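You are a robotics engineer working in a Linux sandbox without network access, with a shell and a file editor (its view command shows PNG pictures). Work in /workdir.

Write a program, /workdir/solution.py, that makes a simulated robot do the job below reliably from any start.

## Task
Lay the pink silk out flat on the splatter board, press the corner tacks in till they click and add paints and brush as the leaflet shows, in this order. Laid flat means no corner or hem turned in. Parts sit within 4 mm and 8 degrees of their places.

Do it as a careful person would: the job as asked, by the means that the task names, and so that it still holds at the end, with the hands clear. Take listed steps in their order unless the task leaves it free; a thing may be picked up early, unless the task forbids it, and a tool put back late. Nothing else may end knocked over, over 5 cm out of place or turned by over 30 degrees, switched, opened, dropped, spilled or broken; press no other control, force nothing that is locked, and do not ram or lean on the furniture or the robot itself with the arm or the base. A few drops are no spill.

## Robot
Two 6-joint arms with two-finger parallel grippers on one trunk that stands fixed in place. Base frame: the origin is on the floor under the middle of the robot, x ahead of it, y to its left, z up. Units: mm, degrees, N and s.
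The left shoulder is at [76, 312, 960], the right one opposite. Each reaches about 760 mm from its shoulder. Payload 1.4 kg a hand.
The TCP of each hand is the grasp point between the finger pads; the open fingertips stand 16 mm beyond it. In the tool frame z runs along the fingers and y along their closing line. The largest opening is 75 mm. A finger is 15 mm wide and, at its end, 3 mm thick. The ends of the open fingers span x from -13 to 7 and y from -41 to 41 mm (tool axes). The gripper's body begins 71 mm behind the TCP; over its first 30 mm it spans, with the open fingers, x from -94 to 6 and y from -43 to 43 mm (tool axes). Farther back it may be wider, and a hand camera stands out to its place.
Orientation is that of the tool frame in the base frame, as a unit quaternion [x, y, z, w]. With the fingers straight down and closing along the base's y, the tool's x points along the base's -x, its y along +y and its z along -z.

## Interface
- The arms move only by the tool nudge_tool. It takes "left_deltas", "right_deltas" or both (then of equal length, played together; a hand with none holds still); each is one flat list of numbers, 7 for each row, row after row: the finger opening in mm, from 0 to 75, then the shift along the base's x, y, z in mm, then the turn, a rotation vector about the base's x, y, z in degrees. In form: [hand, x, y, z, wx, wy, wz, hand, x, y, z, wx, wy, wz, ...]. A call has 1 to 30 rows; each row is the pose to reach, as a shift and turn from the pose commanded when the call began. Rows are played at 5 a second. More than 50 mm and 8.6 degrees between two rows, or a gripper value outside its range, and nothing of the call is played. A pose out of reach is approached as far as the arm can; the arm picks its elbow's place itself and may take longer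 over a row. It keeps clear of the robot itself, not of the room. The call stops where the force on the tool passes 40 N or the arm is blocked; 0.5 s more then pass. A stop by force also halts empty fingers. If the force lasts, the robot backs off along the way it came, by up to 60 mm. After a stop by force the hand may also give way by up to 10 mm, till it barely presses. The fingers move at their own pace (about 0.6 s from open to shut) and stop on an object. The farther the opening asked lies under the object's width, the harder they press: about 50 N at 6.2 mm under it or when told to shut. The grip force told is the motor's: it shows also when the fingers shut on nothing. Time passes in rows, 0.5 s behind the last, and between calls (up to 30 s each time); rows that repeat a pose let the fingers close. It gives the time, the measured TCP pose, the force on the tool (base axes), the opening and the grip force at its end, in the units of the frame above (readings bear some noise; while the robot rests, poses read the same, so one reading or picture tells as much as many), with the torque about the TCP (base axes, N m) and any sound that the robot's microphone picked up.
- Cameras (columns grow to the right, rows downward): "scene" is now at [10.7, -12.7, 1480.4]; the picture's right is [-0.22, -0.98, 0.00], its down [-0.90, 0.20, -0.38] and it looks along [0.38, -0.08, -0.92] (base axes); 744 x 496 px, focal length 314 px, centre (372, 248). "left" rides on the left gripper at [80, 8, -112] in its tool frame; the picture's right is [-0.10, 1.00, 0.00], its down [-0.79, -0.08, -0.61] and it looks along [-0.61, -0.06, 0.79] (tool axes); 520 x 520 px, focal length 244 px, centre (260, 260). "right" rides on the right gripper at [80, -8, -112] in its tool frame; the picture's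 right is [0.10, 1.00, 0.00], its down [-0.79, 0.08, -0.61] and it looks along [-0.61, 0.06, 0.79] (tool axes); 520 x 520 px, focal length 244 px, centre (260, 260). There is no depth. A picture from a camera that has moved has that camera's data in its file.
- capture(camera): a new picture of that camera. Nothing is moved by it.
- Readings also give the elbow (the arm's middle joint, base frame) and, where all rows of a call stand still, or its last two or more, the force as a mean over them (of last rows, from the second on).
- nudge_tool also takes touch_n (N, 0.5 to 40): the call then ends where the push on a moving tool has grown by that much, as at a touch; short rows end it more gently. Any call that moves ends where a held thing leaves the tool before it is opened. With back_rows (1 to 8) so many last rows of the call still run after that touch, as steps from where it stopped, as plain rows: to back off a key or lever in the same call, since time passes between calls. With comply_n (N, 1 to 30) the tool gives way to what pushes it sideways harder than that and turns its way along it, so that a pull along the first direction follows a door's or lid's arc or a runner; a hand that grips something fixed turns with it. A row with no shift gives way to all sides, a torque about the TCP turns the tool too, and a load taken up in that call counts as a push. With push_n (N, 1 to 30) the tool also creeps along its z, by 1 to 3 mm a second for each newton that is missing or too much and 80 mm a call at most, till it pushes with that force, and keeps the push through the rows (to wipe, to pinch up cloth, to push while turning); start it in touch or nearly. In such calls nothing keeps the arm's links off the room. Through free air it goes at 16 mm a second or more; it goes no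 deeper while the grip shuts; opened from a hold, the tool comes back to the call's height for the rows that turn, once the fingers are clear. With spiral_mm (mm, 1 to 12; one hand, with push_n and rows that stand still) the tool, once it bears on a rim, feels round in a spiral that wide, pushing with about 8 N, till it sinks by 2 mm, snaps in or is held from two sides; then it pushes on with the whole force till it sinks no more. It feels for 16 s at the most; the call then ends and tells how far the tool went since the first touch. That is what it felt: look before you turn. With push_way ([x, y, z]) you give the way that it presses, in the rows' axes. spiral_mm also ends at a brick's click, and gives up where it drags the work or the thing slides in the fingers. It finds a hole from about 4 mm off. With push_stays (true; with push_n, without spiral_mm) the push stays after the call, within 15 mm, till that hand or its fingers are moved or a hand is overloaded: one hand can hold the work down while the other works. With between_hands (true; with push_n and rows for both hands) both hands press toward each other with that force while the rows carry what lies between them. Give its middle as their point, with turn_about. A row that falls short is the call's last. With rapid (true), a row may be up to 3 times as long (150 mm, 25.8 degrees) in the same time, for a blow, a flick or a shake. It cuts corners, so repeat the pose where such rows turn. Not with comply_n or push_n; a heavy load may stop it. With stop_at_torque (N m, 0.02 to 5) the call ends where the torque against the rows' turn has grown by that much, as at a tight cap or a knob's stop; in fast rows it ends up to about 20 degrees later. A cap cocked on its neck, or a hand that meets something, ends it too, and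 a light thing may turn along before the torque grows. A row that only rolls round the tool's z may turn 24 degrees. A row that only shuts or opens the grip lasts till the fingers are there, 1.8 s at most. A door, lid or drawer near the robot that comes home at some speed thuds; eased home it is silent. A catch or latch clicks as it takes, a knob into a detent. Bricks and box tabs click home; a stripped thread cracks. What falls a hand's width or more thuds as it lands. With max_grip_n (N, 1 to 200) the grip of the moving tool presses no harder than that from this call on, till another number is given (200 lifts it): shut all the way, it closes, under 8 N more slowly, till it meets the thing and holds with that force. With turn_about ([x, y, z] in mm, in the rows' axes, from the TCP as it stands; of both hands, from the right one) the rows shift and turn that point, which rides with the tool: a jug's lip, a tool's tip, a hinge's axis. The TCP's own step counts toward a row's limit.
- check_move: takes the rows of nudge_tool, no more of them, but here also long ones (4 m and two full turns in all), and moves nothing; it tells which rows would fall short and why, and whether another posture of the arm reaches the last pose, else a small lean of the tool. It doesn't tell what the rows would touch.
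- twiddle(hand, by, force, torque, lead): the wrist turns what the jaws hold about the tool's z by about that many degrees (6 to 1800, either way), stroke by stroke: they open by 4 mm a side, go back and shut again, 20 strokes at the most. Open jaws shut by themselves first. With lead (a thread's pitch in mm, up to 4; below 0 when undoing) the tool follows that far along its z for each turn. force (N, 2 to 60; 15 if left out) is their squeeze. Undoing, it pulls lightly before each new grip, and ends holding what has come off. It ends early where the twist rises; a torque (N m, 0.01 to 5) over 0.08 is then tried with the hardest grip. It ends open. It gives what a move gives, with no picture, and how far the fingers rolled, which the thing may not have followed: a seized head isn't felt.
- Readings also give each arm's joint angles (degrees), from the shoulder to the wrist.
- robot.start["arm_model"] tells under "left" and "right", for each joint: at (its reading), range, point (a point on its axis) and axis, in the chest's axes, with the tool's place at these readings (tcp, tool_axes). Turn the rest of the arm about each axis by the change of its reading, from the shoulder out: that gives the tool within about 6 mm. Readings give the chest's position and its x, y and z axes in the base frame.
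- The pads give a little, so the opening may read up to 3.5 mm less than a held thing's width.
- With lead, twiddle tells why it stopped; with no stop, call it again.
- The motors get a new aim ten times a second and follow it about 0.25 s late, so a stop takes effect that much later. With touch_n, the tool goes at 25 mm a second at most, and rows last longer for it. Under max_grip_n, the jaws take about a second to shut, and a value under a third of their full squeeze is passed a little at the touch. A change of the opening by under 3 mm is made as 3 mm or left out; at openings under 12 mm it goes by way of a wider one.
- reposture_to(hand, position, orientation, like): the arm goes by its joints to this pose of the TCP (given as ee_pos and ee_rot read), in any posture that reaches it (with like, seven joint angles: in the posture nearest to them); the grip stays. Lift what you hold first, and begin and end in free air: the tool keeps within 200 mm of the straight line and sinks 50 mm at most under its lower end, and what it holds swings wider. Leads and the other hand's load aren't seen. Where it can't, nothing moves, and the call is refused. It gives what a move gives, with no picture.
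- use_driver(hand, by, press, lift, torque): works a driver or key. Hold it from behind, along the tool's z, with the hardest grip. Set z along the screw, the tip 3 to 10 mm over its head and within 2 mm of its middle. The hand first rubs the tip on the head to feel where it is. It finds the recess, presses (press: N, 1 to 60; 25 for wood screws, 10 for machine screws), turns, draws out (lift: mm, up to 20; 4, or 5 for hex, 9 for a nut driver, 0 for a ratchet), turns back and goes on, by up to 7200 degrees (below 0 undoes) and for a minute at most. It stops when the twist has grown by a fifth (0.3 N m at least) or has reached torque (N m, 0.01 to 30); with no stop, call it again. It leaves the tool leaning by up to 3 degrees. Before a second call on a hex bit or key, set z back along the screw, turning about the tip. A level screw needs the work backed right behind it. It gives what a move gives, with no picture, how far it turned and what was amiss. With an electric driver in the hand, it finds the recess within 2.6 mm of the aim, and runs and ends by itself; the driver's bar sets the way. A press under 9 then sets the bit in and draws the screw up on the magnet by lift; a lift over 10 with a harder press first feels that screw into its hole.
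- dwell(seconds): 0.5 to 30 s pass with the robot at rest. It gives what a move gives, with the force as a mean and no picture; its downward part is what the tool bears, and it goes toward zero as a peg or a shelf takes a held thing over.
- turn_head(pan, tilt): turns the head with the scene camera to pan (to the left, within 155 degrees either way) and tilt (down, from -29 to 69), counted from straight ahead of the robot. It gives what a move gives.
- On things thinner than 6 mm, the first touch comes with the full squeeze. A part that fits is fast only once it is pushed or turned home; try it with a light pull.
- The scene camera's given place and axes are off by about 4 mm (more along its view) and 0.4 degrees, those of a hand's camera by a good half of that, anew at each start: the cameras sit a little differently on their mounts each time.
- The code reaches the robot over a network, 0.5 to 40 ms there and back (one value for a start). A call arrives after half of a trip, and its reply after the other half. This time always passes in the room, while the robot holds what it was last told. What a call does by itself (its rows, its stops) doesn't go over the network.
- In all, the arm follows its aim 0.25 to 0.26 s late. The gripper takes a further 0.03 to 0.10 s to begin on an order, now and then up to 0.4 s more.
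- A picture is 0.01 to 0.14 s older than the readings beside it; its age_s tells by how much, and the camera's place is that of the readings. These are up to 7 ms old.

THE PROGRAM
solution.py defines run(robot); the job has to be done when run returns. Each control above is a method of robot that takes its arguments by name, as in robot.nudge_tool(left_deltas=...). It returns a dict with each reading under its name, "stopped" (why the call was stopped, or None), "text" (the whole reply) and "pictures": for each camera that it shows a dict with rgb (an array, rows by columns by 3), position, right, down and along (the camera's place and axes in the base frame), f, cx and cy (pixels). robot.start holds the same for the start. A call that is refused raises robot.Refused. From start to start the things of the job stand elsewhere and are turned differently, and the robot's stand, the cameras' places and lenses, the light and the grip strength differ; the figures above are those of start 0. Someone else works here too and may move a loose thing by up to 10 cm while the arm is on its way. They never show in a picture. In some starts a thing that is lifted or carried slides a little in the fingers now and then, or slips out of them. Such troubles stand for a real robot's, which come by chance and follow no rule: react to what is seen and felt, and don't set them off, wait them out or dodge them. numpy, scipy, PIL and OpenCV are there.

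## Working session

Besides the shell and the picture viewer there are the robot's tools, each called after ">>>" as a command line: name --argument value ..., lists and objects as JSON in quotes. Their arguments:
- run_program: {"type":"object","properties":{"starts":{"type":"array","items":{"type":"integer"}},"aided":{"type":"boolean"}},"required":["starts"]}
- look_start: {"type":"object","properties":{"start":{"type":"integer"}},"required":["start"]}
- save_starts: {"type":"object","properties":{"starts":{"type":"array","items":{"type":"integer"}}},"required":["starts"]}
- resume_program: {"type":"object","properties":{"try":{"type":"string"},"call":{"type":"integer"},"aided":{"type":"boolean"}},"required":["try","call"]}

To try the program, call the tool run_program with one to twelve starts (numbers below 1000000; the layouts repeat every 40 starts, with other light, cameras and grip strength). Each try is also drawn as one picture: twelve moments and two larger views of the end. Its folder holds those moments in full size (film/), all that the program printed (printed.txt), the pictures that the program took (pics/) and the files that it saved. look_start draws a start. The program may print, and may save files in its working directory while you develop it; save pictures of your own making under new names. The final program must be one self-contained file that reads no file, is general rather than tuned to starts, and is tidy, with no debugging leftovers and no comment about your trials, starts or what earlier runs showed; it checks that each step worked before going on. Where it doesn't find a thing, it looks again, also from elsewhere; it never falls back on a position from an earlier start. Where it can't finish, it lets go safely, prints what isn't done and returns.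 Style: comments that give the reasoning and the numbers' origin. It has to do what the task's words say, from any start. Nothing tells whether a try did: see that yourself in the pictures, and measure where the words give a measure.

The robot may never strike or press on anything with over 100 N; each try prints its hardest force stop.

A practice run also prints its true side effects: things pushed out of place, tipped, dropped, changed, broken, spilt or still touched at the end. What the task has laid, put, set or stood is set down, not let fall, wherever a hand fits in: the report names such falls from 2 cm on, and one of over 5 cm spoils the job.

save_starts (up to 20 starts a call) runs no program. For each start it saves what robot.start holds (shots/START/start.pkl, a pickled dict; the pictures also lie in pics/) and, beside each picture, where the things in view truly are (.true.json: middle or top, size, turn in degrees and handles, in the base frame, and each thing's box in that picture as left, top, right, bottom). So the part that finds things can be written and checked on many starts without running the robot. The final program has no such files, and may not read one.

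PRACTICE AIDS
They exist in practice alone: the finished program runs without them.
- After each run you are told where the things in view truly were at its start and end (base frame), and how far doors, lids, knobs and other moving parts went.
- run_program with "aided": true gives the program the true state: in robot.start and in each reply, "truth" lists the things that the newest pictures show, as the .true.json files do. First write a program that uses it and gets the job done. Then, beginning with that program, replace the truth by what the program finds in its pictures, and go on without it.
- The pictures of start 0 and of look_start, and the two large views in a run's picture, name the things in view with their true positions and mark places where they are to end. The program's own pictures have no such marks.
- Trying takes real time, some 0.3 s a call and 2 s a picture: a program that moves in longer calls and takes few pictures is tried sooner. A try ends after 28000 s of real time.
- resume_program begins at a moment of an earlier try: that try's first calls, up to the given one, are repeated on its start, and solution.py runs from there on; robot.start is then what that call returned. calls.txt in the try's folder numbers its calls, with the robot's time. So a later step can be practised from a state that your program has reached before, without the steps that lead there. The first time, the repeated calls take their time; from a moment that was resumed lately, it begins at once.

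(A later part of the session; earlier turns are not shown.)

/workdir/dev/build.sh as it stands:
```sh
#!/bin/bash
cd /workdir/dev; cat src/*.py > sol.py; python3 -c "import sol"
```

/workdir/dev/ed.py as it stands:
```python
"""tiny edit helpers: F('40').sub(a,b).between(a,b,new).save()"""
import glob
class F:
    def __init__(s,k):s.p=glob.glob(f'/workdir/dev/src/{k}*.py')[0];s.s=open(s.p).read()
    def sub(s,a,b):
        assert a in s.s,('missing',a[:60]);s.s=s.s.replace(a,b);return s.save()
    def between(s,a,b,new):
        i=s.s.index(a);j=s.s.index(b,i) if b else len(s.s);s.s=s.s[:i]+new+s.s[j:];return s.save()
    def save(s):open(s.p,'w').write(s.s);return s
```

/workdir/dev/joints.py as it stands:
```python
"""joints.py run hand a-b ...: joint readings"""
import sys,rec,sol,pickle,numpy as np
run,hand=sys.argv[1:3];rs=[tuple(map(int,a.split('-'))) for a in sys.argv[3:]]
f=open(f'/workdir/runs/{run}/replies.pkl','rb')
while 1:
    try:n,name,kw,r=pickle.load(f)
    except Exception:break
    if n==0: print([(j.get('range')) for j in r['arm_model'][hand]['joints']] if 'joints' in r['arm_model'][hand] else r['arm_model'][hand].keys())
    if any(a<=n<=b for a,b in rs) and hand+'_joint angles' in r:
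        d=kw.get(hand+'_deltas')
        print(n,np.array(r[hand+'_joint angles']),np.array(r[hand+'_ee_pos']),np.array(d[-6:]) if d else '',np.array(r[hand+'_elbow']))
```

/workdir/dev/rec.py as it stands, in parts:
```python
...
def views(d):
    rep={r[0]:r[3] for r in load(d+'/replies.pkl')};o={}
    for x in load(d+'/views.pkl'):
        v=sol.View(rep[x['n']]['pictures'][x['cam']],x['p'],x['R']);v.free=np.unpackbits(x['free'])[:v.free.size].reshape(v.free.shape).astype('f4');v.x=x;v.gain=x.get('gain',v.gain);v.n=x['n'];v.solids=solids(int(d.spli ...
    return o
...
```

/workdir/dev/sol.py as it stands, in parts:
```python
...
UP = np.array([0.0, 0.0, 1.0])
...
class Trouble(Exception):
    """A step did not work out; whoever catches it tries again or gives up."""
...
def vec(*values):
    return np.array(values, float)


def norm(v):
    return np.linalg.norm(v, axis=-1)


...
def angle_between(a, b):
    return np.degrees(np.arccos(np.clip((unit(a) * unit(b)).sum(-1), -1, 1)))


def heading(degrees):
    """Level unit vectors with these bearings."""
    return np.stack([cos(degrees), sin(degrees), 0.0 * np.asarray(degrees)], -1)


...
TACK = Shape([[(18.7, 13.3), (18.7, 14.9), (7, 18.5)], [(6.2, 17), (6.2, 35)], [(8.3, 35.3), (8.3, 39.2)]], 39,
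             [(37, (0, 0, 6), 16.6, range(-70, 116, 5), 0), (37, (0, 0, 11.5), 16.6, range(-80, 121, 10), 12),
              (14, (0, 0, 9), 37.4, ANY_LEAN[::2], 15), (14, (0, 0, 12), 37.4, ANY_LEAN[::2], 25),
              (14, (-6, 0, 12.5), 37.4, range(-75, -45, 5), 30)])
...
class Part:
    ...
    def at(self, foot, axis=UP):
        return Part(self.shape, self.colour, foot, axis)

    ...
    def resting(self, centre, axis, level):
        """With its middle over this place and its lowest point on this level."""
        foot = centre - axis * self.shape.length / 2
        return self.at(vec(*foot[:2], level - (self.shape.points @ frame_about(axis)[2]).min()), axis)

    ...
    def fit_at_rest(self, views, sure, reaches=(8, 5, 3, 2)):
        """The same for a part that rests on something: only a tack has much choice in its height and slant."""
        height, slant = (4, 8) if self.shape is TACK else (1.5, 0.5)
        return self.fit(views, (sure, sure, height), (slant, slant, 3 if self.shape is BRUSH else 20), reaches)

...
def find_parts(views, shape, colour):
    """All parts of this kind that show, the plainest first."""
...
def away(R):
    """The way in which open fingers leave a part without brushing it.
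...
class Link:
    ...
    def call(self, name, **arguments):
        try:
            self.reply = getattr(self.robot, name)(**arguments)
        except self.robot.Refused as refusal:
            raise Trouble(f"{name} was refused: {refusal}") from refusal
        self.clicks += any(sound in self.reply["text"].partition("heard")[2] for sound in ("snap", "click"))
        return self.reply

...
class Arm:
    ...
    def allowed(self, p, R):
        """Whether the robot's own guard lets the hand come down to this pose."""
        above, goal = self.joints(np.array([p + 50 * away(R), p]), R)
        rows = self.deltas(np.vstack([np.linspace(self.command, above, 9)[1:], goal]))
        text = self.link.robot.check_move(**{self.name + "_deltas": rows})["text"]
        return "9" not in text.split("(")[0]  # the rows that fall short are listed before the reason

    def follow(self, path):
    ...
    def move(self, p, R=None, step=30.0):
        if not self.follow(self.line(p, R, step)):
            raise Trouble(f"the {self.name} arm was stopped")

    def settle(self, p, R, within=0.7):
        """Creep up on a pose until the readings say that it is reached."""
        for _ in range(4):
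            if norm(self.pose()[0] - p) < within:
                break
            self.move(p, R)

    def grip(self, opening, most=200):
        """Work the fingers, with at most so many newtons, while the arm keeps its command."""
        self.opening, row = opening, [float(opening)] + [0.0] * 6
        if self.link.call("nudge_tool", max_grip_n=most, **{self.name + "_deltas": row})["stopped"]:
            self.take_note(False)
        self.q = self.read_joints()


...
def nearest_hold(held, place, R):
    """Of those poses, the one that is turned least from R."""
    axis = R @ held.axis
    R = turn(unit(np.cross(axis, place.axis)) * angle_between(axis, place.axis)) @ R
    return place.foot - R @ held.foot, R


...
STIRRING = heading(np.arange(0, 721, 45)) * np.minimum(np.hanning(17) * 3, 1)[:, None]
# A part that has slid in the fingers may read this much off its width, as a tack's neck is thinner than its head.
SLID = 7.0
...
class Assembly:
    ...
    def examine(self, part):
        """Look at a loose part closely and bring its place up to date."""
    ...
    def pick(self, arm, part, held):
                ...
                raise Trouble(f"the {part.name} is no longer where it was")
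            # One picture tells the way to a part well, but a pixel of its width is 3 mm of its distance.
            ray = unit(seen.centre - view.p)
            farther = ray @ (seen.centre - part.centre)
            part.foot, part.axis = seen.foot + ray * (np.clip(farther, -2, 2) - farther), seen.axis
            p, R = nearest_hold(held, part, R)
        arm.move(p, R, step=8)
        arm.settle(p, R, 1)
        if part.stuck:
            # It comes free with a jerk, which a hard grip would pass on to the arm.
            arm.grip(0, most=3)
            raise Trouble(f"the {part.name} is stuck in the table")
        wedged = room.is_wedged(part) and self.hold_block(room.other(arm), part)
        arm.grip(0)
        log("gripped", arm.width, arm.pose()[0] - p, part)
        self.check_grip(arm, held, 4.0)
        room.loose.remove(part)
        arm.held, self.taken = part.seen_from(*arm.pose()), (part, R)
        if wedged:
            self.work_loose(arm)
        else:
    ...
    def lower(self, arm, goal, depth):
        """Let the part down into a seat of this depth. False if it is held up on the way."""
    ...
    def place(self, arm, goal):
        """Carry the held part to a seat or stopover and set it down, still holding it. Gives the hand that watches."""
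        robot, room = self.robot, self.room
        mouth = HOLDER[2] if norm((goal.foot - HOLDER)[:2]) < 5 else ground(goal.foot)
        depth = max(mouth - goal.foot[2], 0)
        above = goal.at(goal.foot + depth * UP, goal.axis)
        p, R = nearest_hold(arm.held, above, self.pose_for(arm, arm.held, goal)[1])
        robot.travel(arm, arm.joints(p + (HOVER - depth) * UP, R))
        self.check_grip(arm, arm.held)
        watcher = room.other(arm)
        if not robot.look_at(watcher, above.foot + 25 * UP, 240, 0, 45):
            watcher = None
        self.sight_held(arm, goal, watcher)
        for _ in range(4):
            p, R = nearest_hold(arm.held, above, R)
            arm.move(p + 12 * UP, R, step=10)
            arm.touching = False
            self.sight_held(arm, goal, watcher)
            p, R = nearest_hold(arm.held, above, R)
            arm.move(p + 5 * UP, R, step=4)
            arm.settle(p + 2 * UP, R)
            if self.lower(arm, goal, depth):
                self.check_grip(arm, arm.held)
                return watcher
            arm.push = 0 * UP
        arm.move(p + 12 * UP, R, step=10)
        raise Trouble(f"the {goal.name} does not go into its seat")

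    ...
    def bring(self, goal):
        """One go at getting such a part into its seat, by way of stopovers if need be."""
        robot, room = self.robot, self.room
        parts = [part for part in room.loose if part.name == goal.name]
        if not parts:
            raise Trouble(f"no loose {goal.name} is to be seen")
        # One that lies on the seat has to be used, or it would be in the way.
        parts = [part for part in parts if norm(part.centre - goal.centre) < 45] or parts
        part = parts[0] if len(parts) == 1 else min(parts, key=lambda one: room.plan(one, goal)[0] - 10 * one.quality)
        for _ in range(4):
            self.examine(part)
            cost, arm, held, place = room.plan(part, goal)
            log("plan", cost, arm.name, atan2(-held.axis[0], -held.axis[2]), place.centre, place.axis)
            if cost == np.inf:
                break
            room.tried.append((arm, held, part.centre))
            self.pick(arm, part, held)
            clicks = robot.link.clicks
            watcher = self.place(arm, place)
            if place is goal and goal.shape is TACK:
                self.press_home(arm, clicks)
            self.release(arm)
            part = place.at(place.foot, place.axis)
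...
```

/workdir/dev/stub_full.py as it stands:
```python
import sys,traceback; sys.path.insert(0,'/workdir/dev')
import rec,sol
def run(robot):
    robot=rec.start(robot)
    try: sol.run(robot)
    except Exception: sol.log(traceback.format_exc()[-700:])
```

View /workdir/v/a.png

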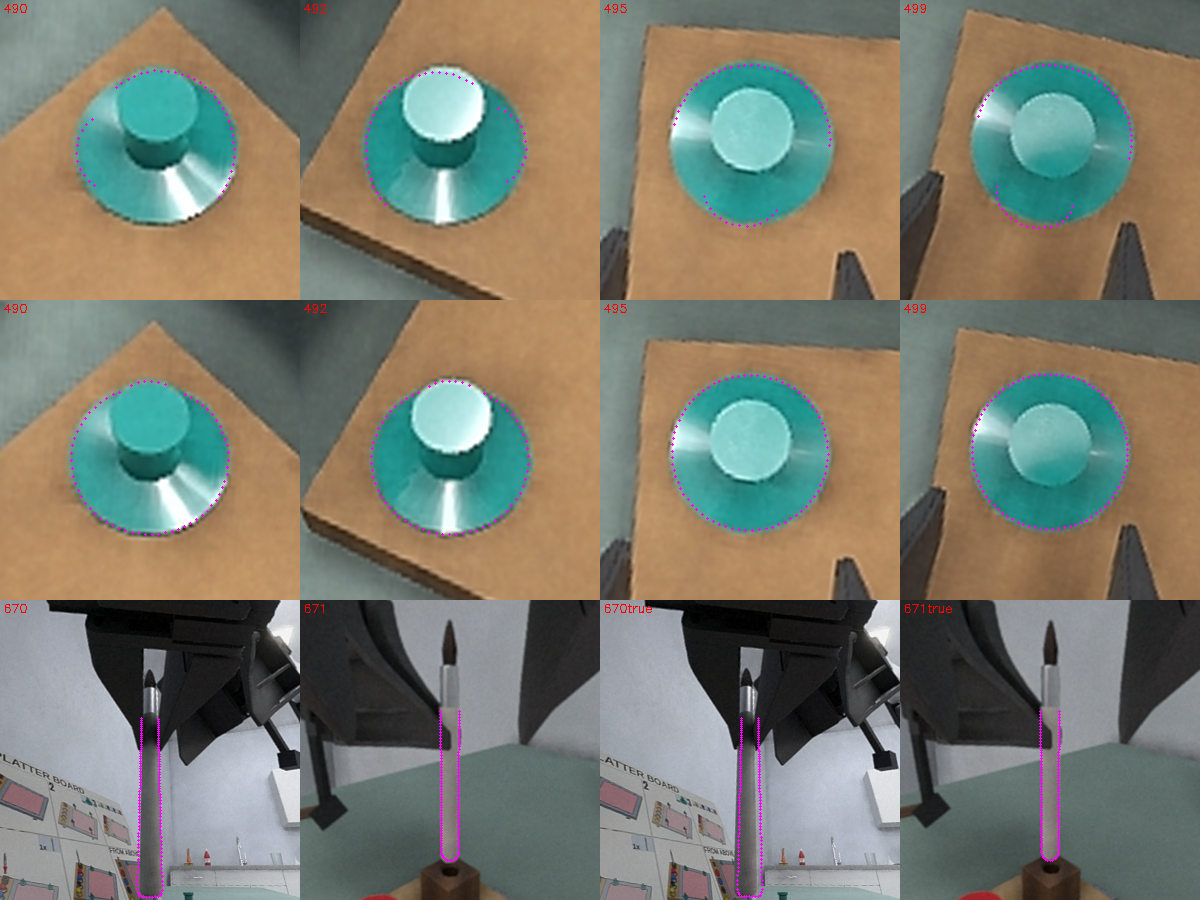

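```bash
cd /workdir/dev && cat src/30_parts.py
```

```text
# ---------------------------------------------------------- the small parts
# Tacks, pots and brush are all turned shapes. A part's place is that of its
# foot (the pin's point, the pot's bottom, the handle's end) with its axis.

class Shape:
    """Convex pieces, each a list of (radius, height) circles; `label` spans heights of another colour.

    The fingers always close across the axis. Each hold gives the height at which they do, that point's place in
    the tool frame, the width there, the angles that they may make with the axis, and how poor a hold it is.
    """

    def __init__(self, pieces, length, holds, label=(0, 0)):
        circle = heading(np.arange(0, 360, 12))
        self.pieces = [np.vstack([r * circle + z * UP for r, z in piece]) for piece in pieces]
        self.points = np.vstack(self.pieces + [0 * UP])
        self.radius, self.length, self.holds, self.label = self.points[:, 0].max(), length, holds, label


ANY_LEAN = range(-135, 136, 5)
# A tack is held by its head, at angles that keep its disc off the fingers; by the disc only to set it up.
# The very ends of the fingers, or their corners, hold less well, but get at a part that lies low or hemmed in.
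TACK = Shape([[(18.7, 13.3), (18.7, 14.9), (7, 18.5)], [(6.2, 17), (6.2, 35)], [(8.3, 35.3), (8.3, 39.2)]], 39,
             [(37, (0, 0, 6), 16.6, range(-70, 116, 5), 0), (37, (0, 0, 11.5), 16.6, range(-80, 121, 10), 12),
              (14, (0, 0, 9), 37.4, ANY_LEAN[::2], 15), (14, (0, 0, 12), 37.4, ANY_LEAN[::2], 25),
              (14, (-6, 0, 12.5), 37.4, range(-75, -45, 5), 30)])
TACK_TILTS = (35, 113)
# Taken by its very lid, a far pot lets the hand lean out farthest before the camera meets the table.
POT = Shape([[(17.5, 0.5), (18, 40)]], 40,
            [(29, (0, 0, 4), 36, ANY_LEAN, 0), (31, (0, 0, 11), 36, ANY_LEAN, 0.7),
             (35, (0, 0, 11), 36, (58, 60, 62, 64), 3)], label=(5, 27))
# The brush is held between the notches of its rest, at angles that keep its ends off the palm.
BRUSH = Shape([[(5, 0), (6, 2), (6, 112), (4.7, 136)]], 162,
              [(height, (0, 0, 12), 12, [lean for lean in ANY_LEAN if abs(lean) > 40], 0) for height in (60, 75, 90)],
              label=(108, 140))


class Part:
    def __init__(self, shape, colour, foot, axis=UP):
        self.shape, self.colour, self.foot, self.axis = shape, colour, foot, axis
        self.quality = 0.0

    @property
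    def name(self):
        return {TACK: "tack", POT: self.colour + " pot", BRUSH: "brush"}[self.shape]

    @property
    def centre(self):
        return self.foot + self.axis * self.shape.length / 2

    @property
    def stuck(self):
        return self.foot[2] < TABLE - 8

    @property
    def girth(self):
        """For a part in the tool frame: its width between the fingers."""
        return min(self.shape.holds, key=lambda hold: norm(self.foot + hold[0] * self.axis - hold[1]))[2]

    @property
    def pieces(self):
        return [self.foot + piece @ frame_about(self.axis).T for piece in self.shape.pieces]

    def at(self, foot, axis=UP):
        return Part(self.shape, self.colour, foot, axis)

    def moved(self, p, R):
        """From a frame with this pose into the outer one."""
        return self.at(p + R @ self.foot, R @ self.axis)

    def seen_from(self, p, R):
        return self.at((self.foot - p) @ R, self.axis @ R)

    def resting(self, centre, axis, level):
        """With its middle over this place and its lowest point on this level."""
        foot = centre - axis * self.shape.length / 2
        return self.at(vec(*foot[:2], level - (self.shape.points @ frame_about(axis)[2]).min()), axis)

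    def solid(self):
        return Solid(self.centre, (self.shape.radius, self.shape.radius, self.shape.length / 2),
                     frame_about(self.axis), turned=True)

    def contour(self, view):
        """Points along the silhouette about 2 pixels apart, and their outward normals in the picture."""
        pieces = [piece for piece in self.pieces if piece[:, 2].max() > TABLE] or self.pieces
        hulls, points, normals, owners = [], [], [], []
        for k, piece in enumerate(pieces):
            uv = np.clip(view.project(piece), -2e3, 2e3)
            order = cv2.convexHull(uv.astype(np.float32), returnPoints=False)[:, 0]
            after = np.roll(order, -1)
            edge = uv[after] - uv[order]
            normal = unit(edge[:, ::-1] * (1, -1))
            hulls.append((normal, (normal * uv[order]).sum(1)))
            run = np.r_[0, np.cumsum(norm(edge))]
            count = int(np.clip(run[-1] / 2, 12, 150))
            share, i = np.modf(np.interp((np.arange(count) + 0.5) * run[-1] / count, run, np.arange(len(run))))
            i = np.minimum(i.astype(int), len(order) - 1)
            points.append(piece[order[i]] + share[:, None] * (piece[after[i]] - piece[order[i]]))
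            normals.append(normal[i])
            owners += [k] * count
        points, normals = np.vstack(points), np.vstack(normals)
        uv, height = view.project(points), (points - self.foot) @ self.axis
        keep = ((height <= self.shape.label[0]) | (height >= self.shape.label[1])) & ~view.screened(points)
        for k, (normal, offset) in enumerate(hulls):
            keep &= (np.array(owners) == k) | ((uv @ normal.T - offset).max(1) > 0.5)
        return points[keep], normals[keep]

    def edges(self, view, reach):
        """Seek the silhouette within `reach` pixels: points, normals, offsets and how plain the edge is, 0 to 1."""
        points, normal = self.contour(view)
        steps = np.arange(-reach - 2, reach + 2.01, 0.5)
        path = view.project(points)[:, None] + steps[:, None] * normal[:, None]
        if not len(path):
            return points, normal, steps[:0], steps[:0]
        own, colour, free = (sample(image, path) for image in (view.likeness(self.colour), view.smooth, view.free))
        # The colour test picks the edge; the steepest change of colour places it, as that needs no threshold.
        plain = np.maximum(own[:, :-8] - own[:, 8:], 0)
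        # Any contrast has to do where the colour is lost: an upright handle is in shade before a wall as pale as
        # itself, and a lid that is seen flat mirrors the room.
        flat = abs(unit(view.p - points) @ self.axis) < 0.45
        lost = flat & ((points - self.foot) @ self.axis > 39) & (self.shape is POT)
        lost |= self.shape is BRUSH and self.axis[2] > 0.5
        plain = np.maximum(plain, 0.4 * ramp(norm(colour[:, :-8] - colour[:, 8:]), 5, 30) * lost[:, None])
        plain = plain * (np.minimum(free[:, :-8], free[:, 8:]) > 0.99)
        slope = norm(colour[:, 5:-3] - colour[:, 3:-5])
        steps, rows = steps[4:-4], np.arange(len(path))
        k = np.clip((np.minimum(plain, 0.5) * slope * (1 - 0.4 * (steps / reach) ** 2)).argmax(1), 1, len(steps) - 2)
        a, b, c = (slope[rows, k + d] for d in (-1, 0, 1))
        offset = steps[k] + 0.5 * np.clip(0.5 * (a - c) / np.minimum(a - 2 * b + c, -1e-6), -1, 1)
        seen = free[:, len(steps) // 2:][:, :9].min(1) > 0.99
        return points[seen], normal[seen], offset[seen], plain[rows, k][seen]

    def fit(self, views, sure, tilt, reaches=(8, 5, 3, 2)):
        """The part fitted to its silhouettes. `sure` (mm) and `tilt` (degrees) tell how far off this guess may be.

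        Blur swells or shrinks a silhouette by up to a pixel, so each view has that as a further unknown.
        The result's quality is the share of the silhouette that shows where it should.
        """
        part, change = self.at(self.foot, self.axis), np.zeros(6 + len(views))
        prior = np.diag(np.r_[np.broadcast_to(sure, 3), np.broadcast_to(tilt, 3), [0.5] * len(views)] ** -2.0)
        for reach in reaches:
            J, miss, plain = [], [], []
            for view, swell in zip(views, np.eye(len(views))):
                points, normal, offset, strength = part.edges(view, reach)
                nudged = view.project(points + 0.01 * np.eye(3)[:, None])
                slope = ((nudged - view.project(points)) * normal).sum(-1).T * 100
                J.append(np.hstack([slope, np.radians(np.cross(points - part.centre, slope)),
                                    np.tile(swell, (len(points), 1))]))
                miss, plain = np.r_[miss, offset], np.r_[plain, strength]
            if len(miss) < 12:
                break
            J, step = np.vstack(J), 0 * change
            for _ in range(5):
                weight = ramp(plain, 0.15, 0.5) / (1 + ((miss - J @ step) * 4 / reach) ** 2)
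                step = np.linalg.solve(J.T * weight @ J + prior, J.T @ (weight * miss) - prior @ change)
            change[:6] += step[:6]
            axis = turn(step[3:6]) @ part.axis
            part = self.at(part.centre + step[:3] - axis * self.shape.length / 2, axis)
            part.quality = np.mean((plain > 0.3) & (abs(miss - J @ step) < 1))
        return part

    def fit_at_rest(self, views, sure, reaches=(8, 5, 3, 2)):
        """The same for a part that rests on something: only a tack has much choice in its height and slant."""
        height, slant = (4, 8) if self.shape is TACK else (1.5, 0.5)
        return self.fit(views, (sure, sure, height), (slant, slant, 3 if self.shape is BRUSH else 20), reaches)

    def fit_in_hand(self, views):
        """The best fit for a held part, which may have slid down or swung round in the fingers."""
        tries = [self.at(self.foot - drop * UP, self.axis).fit(views, 3, 3, (6, 4, 2)) for drop in (0, 7, 14, 21)]
        tries += [self.fit(views, 1.5, 2, (4, 3, 2)), self.fit(views, 8, 15, (14, 10, 6, 3, 2))]
        # The farther it is to have moved, the better that has to explain the pictures.
        return max(tries, key=lambda part: 80 * part.quality - norm(part.centre - self.centre)
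                   - angle_between(part.axis, self.axis))

    def fit_anyhow(self, views):
        """The best fit from all the ways in which a tack or a pot can lie about here."""
        # A tack stands on its pin, leans on pin and disc, or lies on disc and head; a pot stands or lies.
        poses = [(UP, 0)] + [(sin(tilt) * heading(way) + cos(tilt) * UP, 0)
                             for tilt in (TACK_TILTS if self.shape is TACK else (90,)) for way in range(0, 360, 60)]
        # A tack may also be stuck in the table up to its neck. Of equal fits, the plainer pose wins.
        poses += [(UP, 22)] * (self.shape is TACK)
        tries = [self.resting(self.centre, axis, ground(self.centre) - sunk).fit_at_rest(views, 15, (8, 5, 2))
                 for axis, sunk in poses]
        best = max(tries, key=lambda part: part.quality + 0.1 * part.axis[2] - 0.2 * part.stuck)
        best = best.fit_at_rest(views, 5, (3, 2, 2))
        if self.shape is POT and ground(best.centre) == 0 and best.quality < 0.7:
            # On the rim of a well it may be cocked at any slant.
            cocked = [self.resting(self.centre, unit(heading(way) + UP), -8).fit(views, 10, 20, (10, 8, 5, 3, 2))
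                      for way in range(0, 360, 60)]
            best = max(cocked + [best], key=lambda part: part.quality + 0.15 * (part is best))
        return best

    def seam(self, views):
        """How plainly the seam under a pot's lid shows, 31 mm up. Nothing else tells its two ends apart."""
        axes, contrast = frame_about(self.axis), 0.0
        for view in views:
            facing = heading(bearing((view.p - self.centre) @ axes) + np.arange(-60, 61, 5))
            wall = self.foot + (17.7 * facing + np.arange(29.5, 33.1, 0.5)[:, None, None] * UP) @ axes.T
            contrast += np.percentile(np.ptp(sample(view.smooth, view.project(wall)), axis=0).sum(1), 30)
        return contrast


class Chart:
    """A map of the table and the board as seen from above."""

    def __init__(self, xs, ys, step):
        self.origin, self.step = vec(xs[0], ys[0]), step
        xs, ys = np.arange(*xs, step), np.arange(*ys, step)
        self.points = grid(xs, ys, [0]).reshape(len(xs), len(ys), 3)
        self.points[..., 2] = ground(self.points)

    def place(self, pixel):
        xy = self.origin + self.step * np.asarray(pixel, float)[..., ::-1]
        return np.concatenate([xy, ground(xy)[..., None]], -1)

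    def pixel(self, place):
        return ((place[..., :2] - self.origin) / self.step)[..., ::-1]

    def layers(self, views, material, height=0.0):
        """For each view: how much each place at this height looks like the material, and whether it shows."""
        pixels = [view.project(self.points + height * UP) for view in views]
        return (np.array([sample(view.likeness(material), uv) for view, uv in zip(views, pixels)]),
                np.array([sample(view.free, uv) > 0.99 for view, uv in zip(views, pixels)]))

    def votes(self, views, material, height):
        """How well the views agree on the material. What is really at another height, they see at different places."""
        likeness, seen = self.layers(views, material, height)
        return ((likeness * seen).sum(0) / (seen.sum(0) + 0.3)).astype(np.float32)

    def depth(self, mask):
        """How many mm each place lies inside the mask."""
        return cv2.distanceTransform(np.pad(mask, 1).astype(np.uint8), cv2.DIST_L2, 5)[1:-1, 1:-1] * self.step


# Where parts are sought: the board, and the table from its near edge to beside the leaflet.
WORK_AREA = Chart((-228, 400), (-300, 620), 3.0)
# Good fits reach a quality of 0.7 to 1; those to things that only look alike stay under this.
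PLAIN = 0.45


def find_brush(views):
    """Scores and poses of white bars, as long as the handle, that lie on a darker ground."""
    guesses = []
    offsets = grid(np.arange(-27, 28), np.arange(-27, 28), [0]).reshape(55, 55, 3) * WORK_AREA.step
    for height in (6, 14):  # on the table, on its rest
        votes = WORK_AREA.votes(views, "white", height)
        for way in range(0, 180, 6):
            along, across, _ = np.moveaxis(offsets @ rot("z", way), 2, 0)
            bars = [(abs(along) < 60) & (abs(across - side) < 5) for side in (0, -15, 15)]
            middle, *flanks = (cv2.filter2D(votes, -1, np.float32(bar / bar.sum())) for bar in bars)
            _, peak, _, pixel = cv2.minMaxLoc(middle - np.maximum(*flanks))
            guesses.append((peak, WORK_AREA.place(pixel) + height * UP, heading(way)))
    found = []
    for peak, middle, way in sorted(guesses, key=lambda guess: -guess[0])[:3]:
        for axis in (way, -way):
            brush = Part(BRUSH, "white", middle - 60 * axis, axis).fit_at_rest(views, 12, (8, 8, 5, 3, 2))
            # The dark bristles tell which end is which.
            bristles = brush.foot + np.outer(np.arange(140, 151, 2), brush.axis)
            light = [np.mean(sample(view.smooth, view.project(bristles)) / view.gain)
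                     for view in views if view.sees(bristles).all()]
            if peak > 0.25 and light and np.median(light) < 125:
                found.append((peak + brush.quality - np.median(light) / 100, brush))
    return found


def find_parts(views, shape, colour):
    """All parts of this kind that show, the plainest first."""
    if shape is BRUSH:
        found = find_brush(views)
    else:
        heights = (15, 24) if shape is TACK else (22, 36)
        votes = sum(WORK_AREA.votes(views, colour, height) for height in heights) / 2
        # Less their surroundings, spots of a part's size stand out from wide patches.
        votes, found = blur(votes, 3) - blur(votes, 9), []
        for _ in range(7 if shape is TACK else 4):
            _, peak, _, pixel = cv2.minMaxLoc(votes)
            if peak < (0.13 if shape is TACK else 0.2):
                break
            cv2.circle(votes, pixel, 10, 0, -1)
            part = Part(shape, colour, WORK_AREA.place(pixel)).fit_anyhow(views)
            found.append((peak + part.quality, part))
    kept = []
    for _, part in sorted(found, key=lambda entry: -entry[0]):
        new = all(norm(part.centre - other.centre) > 20 for other in kept)
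        # Past the table's near edge, the robot's dark feet show on the floor.
        if new and part.quality > PLAIN and part.centre[0] > TABLE_EDGE:
            kept.append(part)
    return kept[:len(HOLES) if shape is TACK else 1]
```

```bash
cd /workdir/dev && python3 - <<'EOF'
import rec,sol
from sol import *
V=rec.views('/workdir/runs/047_start66')
vs=[V[490],V[492]]
p=Part(TACK,'teal',vec(-141,309,-20))
for sunk in (0,-5,-9):
    t=p.resting(p.centre,UP,-20-sunk).fit_at_rest(vs,15,(8,5,2));print(sunk,t.centre,angle_between(t.axis,UP),t.quality)
print([(t.centre,angle_between(t.axis,UP),t.quality) for t in find_parts(vs,TACK,'teal')])
EOF
grep -n 'def screened' -A10 src/10_geometry.py; python3 joints.py 047_start2 left 586-599 | tail -8;  python3 joints.py 047_start2 left 716-722;  ./o 047_start2 170 | grep 'plan' | tail -4
```

```text
0 [-141.   309.    -0.5] 0.00011459665254114654 0.0
-5 [-142.8  309.3    4.9] 0.6713486953442493 0.8181818181818182
-9 [-142.7  309.2    5. ] 0.6594005928076763 0.816793893129771
[(array([-141. ,  308.8,   -0.5]), np.float64(33.557159059574225), np.float64(0.7126436781609196))]
590 [-11.2  45.    0.  119.9 -82.5   4.5   4.7] [501.3 217.8 893.2] [-2.1 -0.  10.4  0.4 -0.7 -0.3] [ 263.   340.1 1146.9]
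591 [-11.2  45.3   0.  119.6 -84.3   4.5   5.8] [502.6 218.1 894.7] [ 2.2  0.4 -7.  -0.3  0.4 -0. ] [ 263.9  340.1 1146. ]
592 [-11.2  48.3   0.  118.2 -90.2   3.8  10.7] [501.4 217.7 887.3] [ -3.9  -0.8 -19.4  -0.4   2.1  -0.4] [ 272.9  341.9 1136. ]
593 [-11.2  48.1   0.  118.4 -89.5   3.9  10.2] [501.3 217.5 887.1] [-4.1 -1.  -3.  -0.3  1.7 -0.3] [ 272.   342.1 1135.9]
594 [-11.1  48.5   0.  118.5 -90.9   3.9  10.7] [500.7 216.5 886.6] [-1.1 -1.1 -5.9 -0.1  0.5  0.3] [ 273.9  341.9 1134.8]
595 [-11.   48.3   0.  118.7 -91.1   4.1  10.7] [500.5 216.1 887.1] [ 0.2 -0.3  5.2  0.1 -0.4 -0.5] [ 273.1  341.1 1136. ]
596 [-10.9  47.8   0.  118.7 -88.9   4.1   9.1] [501.3 215.4 887.5] [ 1.5 -1.2  4.1  0.2 -0.9  0.2] [ 272.   340.8 1137. ]
597 [-11.   45.5   0.  119.2 -87.1   4.4  10. ] [501.5 216.2 899.6] [ 6.8  3.  32.   0.6 -3.3  0.6] [ 264.2  340.  1145.1]
dict_keys(['at', 'range', 'point', 'axis', 'slides', 'tcp', 'tool_axes'])
716 [-10.8  48.9   0.  122.9 -86.9  10.3   2.3] [502.3 217.2 864.8] [-0.5 -0.5 -7.3 -0.2  0.5 -0. ] [ 275.  341. 1133.]
717 [-10.7  50.4   0.  122.6 -88.2  10.4   2.2] [501.8 217.  857.7] [-0.1 -0.  -7.3  0.  -0.   0. ] [ 280.1  342.2 1128. ]
718 [-10.8  50.3   0.  122.3 -88.4  10.4   2.9] [503.  217.4 859.8] [ 5.2  2.5 13.3  0.5 -2.1  1. ] [ 278.9  342.1 1129. ]
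719 [-10.8  49.9   0.  122.4 -86.8  10.4   1.3] [503.9 217.7 859.6] [0. 0. 0. 0. 0. 0.] [ 277.8  340.9 1129.9]
720 [-14.7  49.7   0.  123.2 -87.1   6.9   1.5] [495.4 243.6 857.6] [-11.1  27.1  -8.1  -0.2   1.4   0.5] [ 274.1  356.1 1131. ]
721 [-14.8  49.8   0.  123.3 -87.    7.    1.5] [495.2 244.1 856.7] [ 1.4  1.3 -0.6  0.2  0.2  0.3] [ 273.9  357.  1130. ]
722 [-14.9  49.8   0.  123.3 -86.9   7.    1.5] [495.  244.6 856.6] [0. 0. 0. 0. 0. 0.] [ 273.9  357.  1130. ]
[476 659s] plan 3.52 left 10.0 [-61. 198. 9.5] [0. 0. 1.]
[517 706s] plan 3.89 left 5.0 [-119. 198. 9.5] [0. 0. 1.]
[561 757s] plan 13.06 left 90.0 [119. 198. 81.5] [0. 0. 1.]
[648 895s] plan 20.78 left 90.0 [119. 198. 81.5] [0. 0. 1.]
```

```bash
cd /workdir/dev && python3 - <<'EOF'
from ed import F
F('30').sub('''        # A tack may also be stuck in the table up to its neck. Of equal fits, the plainer pose wins.
        poses += [(UP, 22)] * (self.shape is TACK)
''','''        # A tack may also stand 5 mm higher, in its block, or be stuck in the table up to its neck.
        poses += [(UP, -5), (UP, 22)] * (self.shape is TACK)
''').sub('''        best = max(tries, key=lambda part: part.quality + 0.1''','''        # Of equal fits, the plainer pose wins.
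        best = max(tries, key=lambda part: part.quality + 0.1''')
F('40').sub('''        return "9" not in text.split("(")[0]  # the rows that fall short are listed before the reason
''','''        # The rows that fall short are listed before the reason. Only the last two matter.
        return not {"8", "9"} & set(text.split("(")[0])
''').sub('''    def grip(self, opening, most=200):
        """Work the fingers, with at most so many newtons, while the arm keeps its command."""
        self.opening, row = opening, [float(opening)] + [0.0] * 6
        if self.link.call("nudge_tool", max_grip_n=most, **{self.name + "_deltas": row})["stopped"]:
''','''    def grip(self, opening):
        """Work the fingers while the arm keeps its command."""
        self.opening, row = opening, [float(opening)] + [0.0] * 6
        if self.link.call("nudge_tool", **{self.name + "_deltas": row})["stopped"]:
''')
F('70').sub('''        if part.stuck:
            # It comes free with a jerk, which a hard grip would pass on to the arm.
            arm.grip(0, most=3)
            raise Trouble(f"the {part.name} is stuck in the table")
''','').sub('''        parts = [part for part in parts if norm(part.centre - goal.centre) < 45] or parts
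''','''        parts = [part for part in parts if norm(part.centre - goal.centre) < 45] or parts
        parts = [part for part in parts if not part.stuck] or parts
''').sub('''            self.examine(part)
            cost, arm''','''            self.examine(part)
            if part.stuck:
                # It is left alone: it would come free with a jerk, far harder than the 100 N that are allowed.
                raise Trouble(f"the {part.name} is stuck in the table")
            cost, arm''').sub('''# A part that has slid in''','''# If a part misses its seat twice, the pictures put it a little off. Then the aim goes round, a seat's play away.
AIMS = np.vstack([np.zeros((2, 3)), 2.5 * heading(vec(0, 120, 240, 60, 180, 300))])
# A part that has slid in''').sub('''        for _ in range(4):
            p, R = nearest_hold(arm.held, above, R)
''','''        for aim in AIMS:
            p, R = nearest_hold(arm.held, above, R)
''').sub('''            arm.move(p + 5 * UP, R, step=4)
            arm.settle(p + 2 * UP, R)
            if self.lower(arm, goal, depth):
''','''            arm.move(p + aim + 5 * UP, R, step=4)
            arm.settle(p + aim + 2 * UP, R)
            if self.lower(arm, goal.at(goal.foot + aim, goal.axis), depth):
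''')
EOF
grep -n 'most=' src/*.py; ./build.sh; awk 'length>120' src/*.py; cat t_surv.py; timeout 560 python3 t_surv.py | tail -12
```

```text
from t_black2 import *
def one(f):
    V,B,T=load(f);s=''
    for v in V:plate_mask(v,B)
    for shape,colour in [(TACK,'teal'),(BRUSH,'white')]+[(POT,c) for c in WELLS]:
        P=find_parts(V,shape,colour)
        C=[t['centre']-B for t in T if t['name']=={TACK:'silk tack',BRUSH:'white splatter brush',POT:colour+' paint pot'}[shape]]
        for c in C:
            if not any(norm(p.centre-c)<8 for p in P):s+=f' MISS {colour} {c}'
        for p in P:
            if not any(norm(p.centre-c)<8 for c in C):s+=f' FALSE {colour} {p.centre} {p.quality:.2f}'
    return f[8:-4],s
if __name__=='__main__':
    cv2.setNumThreads(1)
    for n,s in mp.Pool(2).map(one,sorted(glob.glob('surveys/*.pkl'))):
        if s:print(n,s)
```

```bash
cd /workdir && python3 - <<'EOF'
import re,glob,numpy as np
n=0
for f in sorted(glob.glob('runs/03[3-9]*/out.txt')+glob.glob('runs/04*/out.txt')):
    for l in open(f):
        m=re.search(r'(examined \d|held|gripped.*?) <(\w+ ?\w*) \[(.*?)\] tilt (\d+)@(-?\d+) q([\d.]+) err \[(.*?)\] t(\d+)>',l)
        if m:
            n+=1
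            e=np.array(m[7].split(),float)
            if abs(int(m[4])-int(m[8]))>9 or np.linalg.norm(e[:2])>3.5 or abs(e[2])>5:print(f[5:-8],re.sub(' +',' ',l)[:130].strip())
print(n)
EOF
```

```text
034_start115 [612 923s] gripped 36.0 [-3.2 -2.6 3. ] <tack [-165.5 243.9 -1.1] tilt 43@167 q0.78 err [4.5 0.9 2.9] t36>
034_start253 [366 524s] gripped 35.0 [-5.6 -0.1 -4. ] <red pot [181.4 480.6 -0.7] tilt 0@-90 q0.99 err [ 5.4 -1.4 -0.7] t0>
034_start61 [355 534s] held <tack [-133.3 100. 62.3] tilt 0@-56 q0.30 err [ 4.7 -5. -2.7] t32> 15.6 2
034_start64 [494 662s] gripped 34.7 [-1.4 1. -1.4] <yellow pot [178.1 286. -0.7] tilt 0@-139 q0.94 err [ 4.1 -1. -0.7] t1>
036_start61 [208 338s] gripped 15.6 [ 1.3 -0.1 0.2] <tack [-109. 321.3 4.4] tilt 0@41 q99.00 err [ 1. 4.3 -0.6] t0>
040_start61 [216 350s] gripped 15.3 [0.6 0.9 2.5] <tack [-109.2 321.1 4.6] tilt 0@24 q99.00 err [1.8 3.1 0.6] t0>
041_start185 [424 580s] gripped 35.0 [-3.6 -2. -2.3] <red pot [166.3 391.2 -0.6] tilt 1@171 q0.90 err [ 3.3 2.2 -0.6] t0>
041_start61 [673 1173s] gripped 0.0 [0.7 1. 1.5] <tack [-108.2 315. 16.2] tilt 0@-117 q0.94 err [7.8 8. 2.2] t35>
041_start72 [559 799s] gripped 35.0 [-2.5 2.2 -5. ] <red pot [267.6 256. -1.4] tilt 0@91 q0.96 err [ 3.6 -3. -2.4] t0>
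041_start78 [538 702s] gripped 34.9 [ -7.2 1.8 -15.4] <yellow pot [274.4 332.6 0.6] tilt 1@35 q0.99 err [12.4 -3.4 -2.4] t0>
042_start78 [654 891s] gripped 34.6 [ 2. -0.3 3. ] <yellow pot [276.1 334.1 0.5] tilt 2@169 q0.98 err [5.1 0.1 0.5] t0>
044_start414 [633 888s] gripped 34.6 [1.8 0.5 1.1] <yellow pot [267.8 346.9 -1. ] tilt 1@-30 q0.97 err [ 3.8 -0.1 -1. ] t0>
044_start422 [552 972s] gripped 15.5 [-0.9 0.5 -0.8] <tack [-176.6 306.2 -3.3] tilt 36@175 q0.92 err [ 3.4 -1.8 0.7] t36>
044_start487 [343 687s] held <tack [124.6 -96.5 52.3] tilt 1@-26 q0.82 err [ 3.6 -0.5 -1.7] t1> 15.2 2
044_start487 [346 688s] held <tack [131.4 -92.2 26.9] tilt 1@157 q0.69 err [ 8.4 -0.2 -1.1] t1> 15.2 2
044_start487 [364 708s] held <tack [133.9 -95.2 45.9] tilt 1@-125 q0.74 err [ 7.9 -1.2 -2.1] t1> 15.2 2
044_start487 [381 729s] held <tack [135.2 -93.5 43. ] tilt 2@-163 q0.71 err [ 8.2 0.5 -0. ] t2> 15.2 2
044_start487 [400 751s] held <tack [137. -94.1 42.9] tilt 2@-147 q0.73 err [ 9. -0.1 -1.1] t2> 15.2 2
044_start487 [685 1208s] gripped 15.4 [-0.5 0.2 -0.1] <tack [-145.9 482.5 -0.1] tilt 1@-126 q0.94 err [ 1.1 -3.5 -0.1] t1>
044_start515 [481 731s] gripped 22.6 [-3.6 -3.8 0.8] <tack [-166.2 243.9 -2.6] tilt 43@168 q0.78 err [ 9.8 6.9 -2.6] t69>
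045_start115 [63 113s] gripped 36.1 [-4.6 -0.1 2.5] <tack [-167.3 243.8 -5.9] tilt 42@167 q0.93 err [ 3.7 0.8 -2.9] t40>
045_start115 [76 135s] examined 2 <tack [-188.2 235. 3.1] tilt 11@173 q0.97 err [1.8 0. 7.1] t114> [-20.9 -8.8 9. ]
047_start0 [567 773s] held <brush [-107.8 468. 29.5] tilt 90@-0 q0.77 err [ 2.2 -1. -7.5] t90> 10.5 2
047_start18 [454 676s] gripped 15.4 [-0.3 -0. -0.7] <tack [-95.1 274.4 -2.7] tilt 39@-90 q0.94 err [-0.1 -3.6 0.3] t38>
047_start2 [447 623s] gripped 35.2 [ 0.1 -0.9 0.1] <blue pot [245. 285.7 -0.1] tilt 1@-86 q0.91 err [ 4. -0.3 -0.1] t0>
047_start2 [584 786s] held <brush [120.4 200.8 133.6] tilt 0@20 q0.92 err [2.4 2.8 0.6] t0> 10.6 2
047_start2 [587 788s] held <brush [119.2 197.9 121.8] tilt 1@-157 q0.92 err [ 2.2 2.9 -0.2] t1> 10.6 2
047_start2 [599 803s] held <brush [118.5 197.2 121.5] tilt 1@-2 q0.92 err [3.5 3.2 0.5] t1> 10.6 2
047_start2 [668 928s] held <brush [118.7 200.1 134.3] tilt 0@14 q0.87 err [2.7 3.1 0.3] t1> 10.6 2
047_start2 [686 947s] held <brush [119.3 198.7 127.5] tilt 0@179 q0.91 err [2.3 2.7 0.5] t0> 10.6 2
047_start2 [698 964s] held <brush [118.6 197.6 123. ] tilt 0@-107 q0.92 err [2.6 2.6 1. ] t0> 10.6 2
047_start66 [492 741s] examined 2 <tack [-141. 308.8 -0.5] tilt 34@-3 q0.71 err [ 2. -0.2 -4.5] t0> [ 2. -0.2 -4.8]
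047_start66 [502 751s] gripped 12.6 [-1.6 -0.7 1.1] <tack [-141.9 309. -0.5] tilt 33@-4 q0.88 err [ 2.1 -0. -5.5] t2>
047_start66 [510 763s] held <tack [-132.5 93.4 59.5] tilt 5@165 q0.61 err [ 4.5 0.4 -5.5] t33> 12.2 2
047_start66 [513 765s] held <tack [-128.5 94.8 31.2] tilt 2@167 q0.70 err [ 4.5 -0.2 -5.8] t28> 12.2 2
047_start75 [541 866s] held <tack [ -1.4 -225.8 43.8] tilt 32@122 q0.51 err [ 2.6 15.2 2.8] t33> 36.1 2
1533
```

```bash
cd /workdir
cp dev/stub_full.py solution.py
```

```text
(no output)
```

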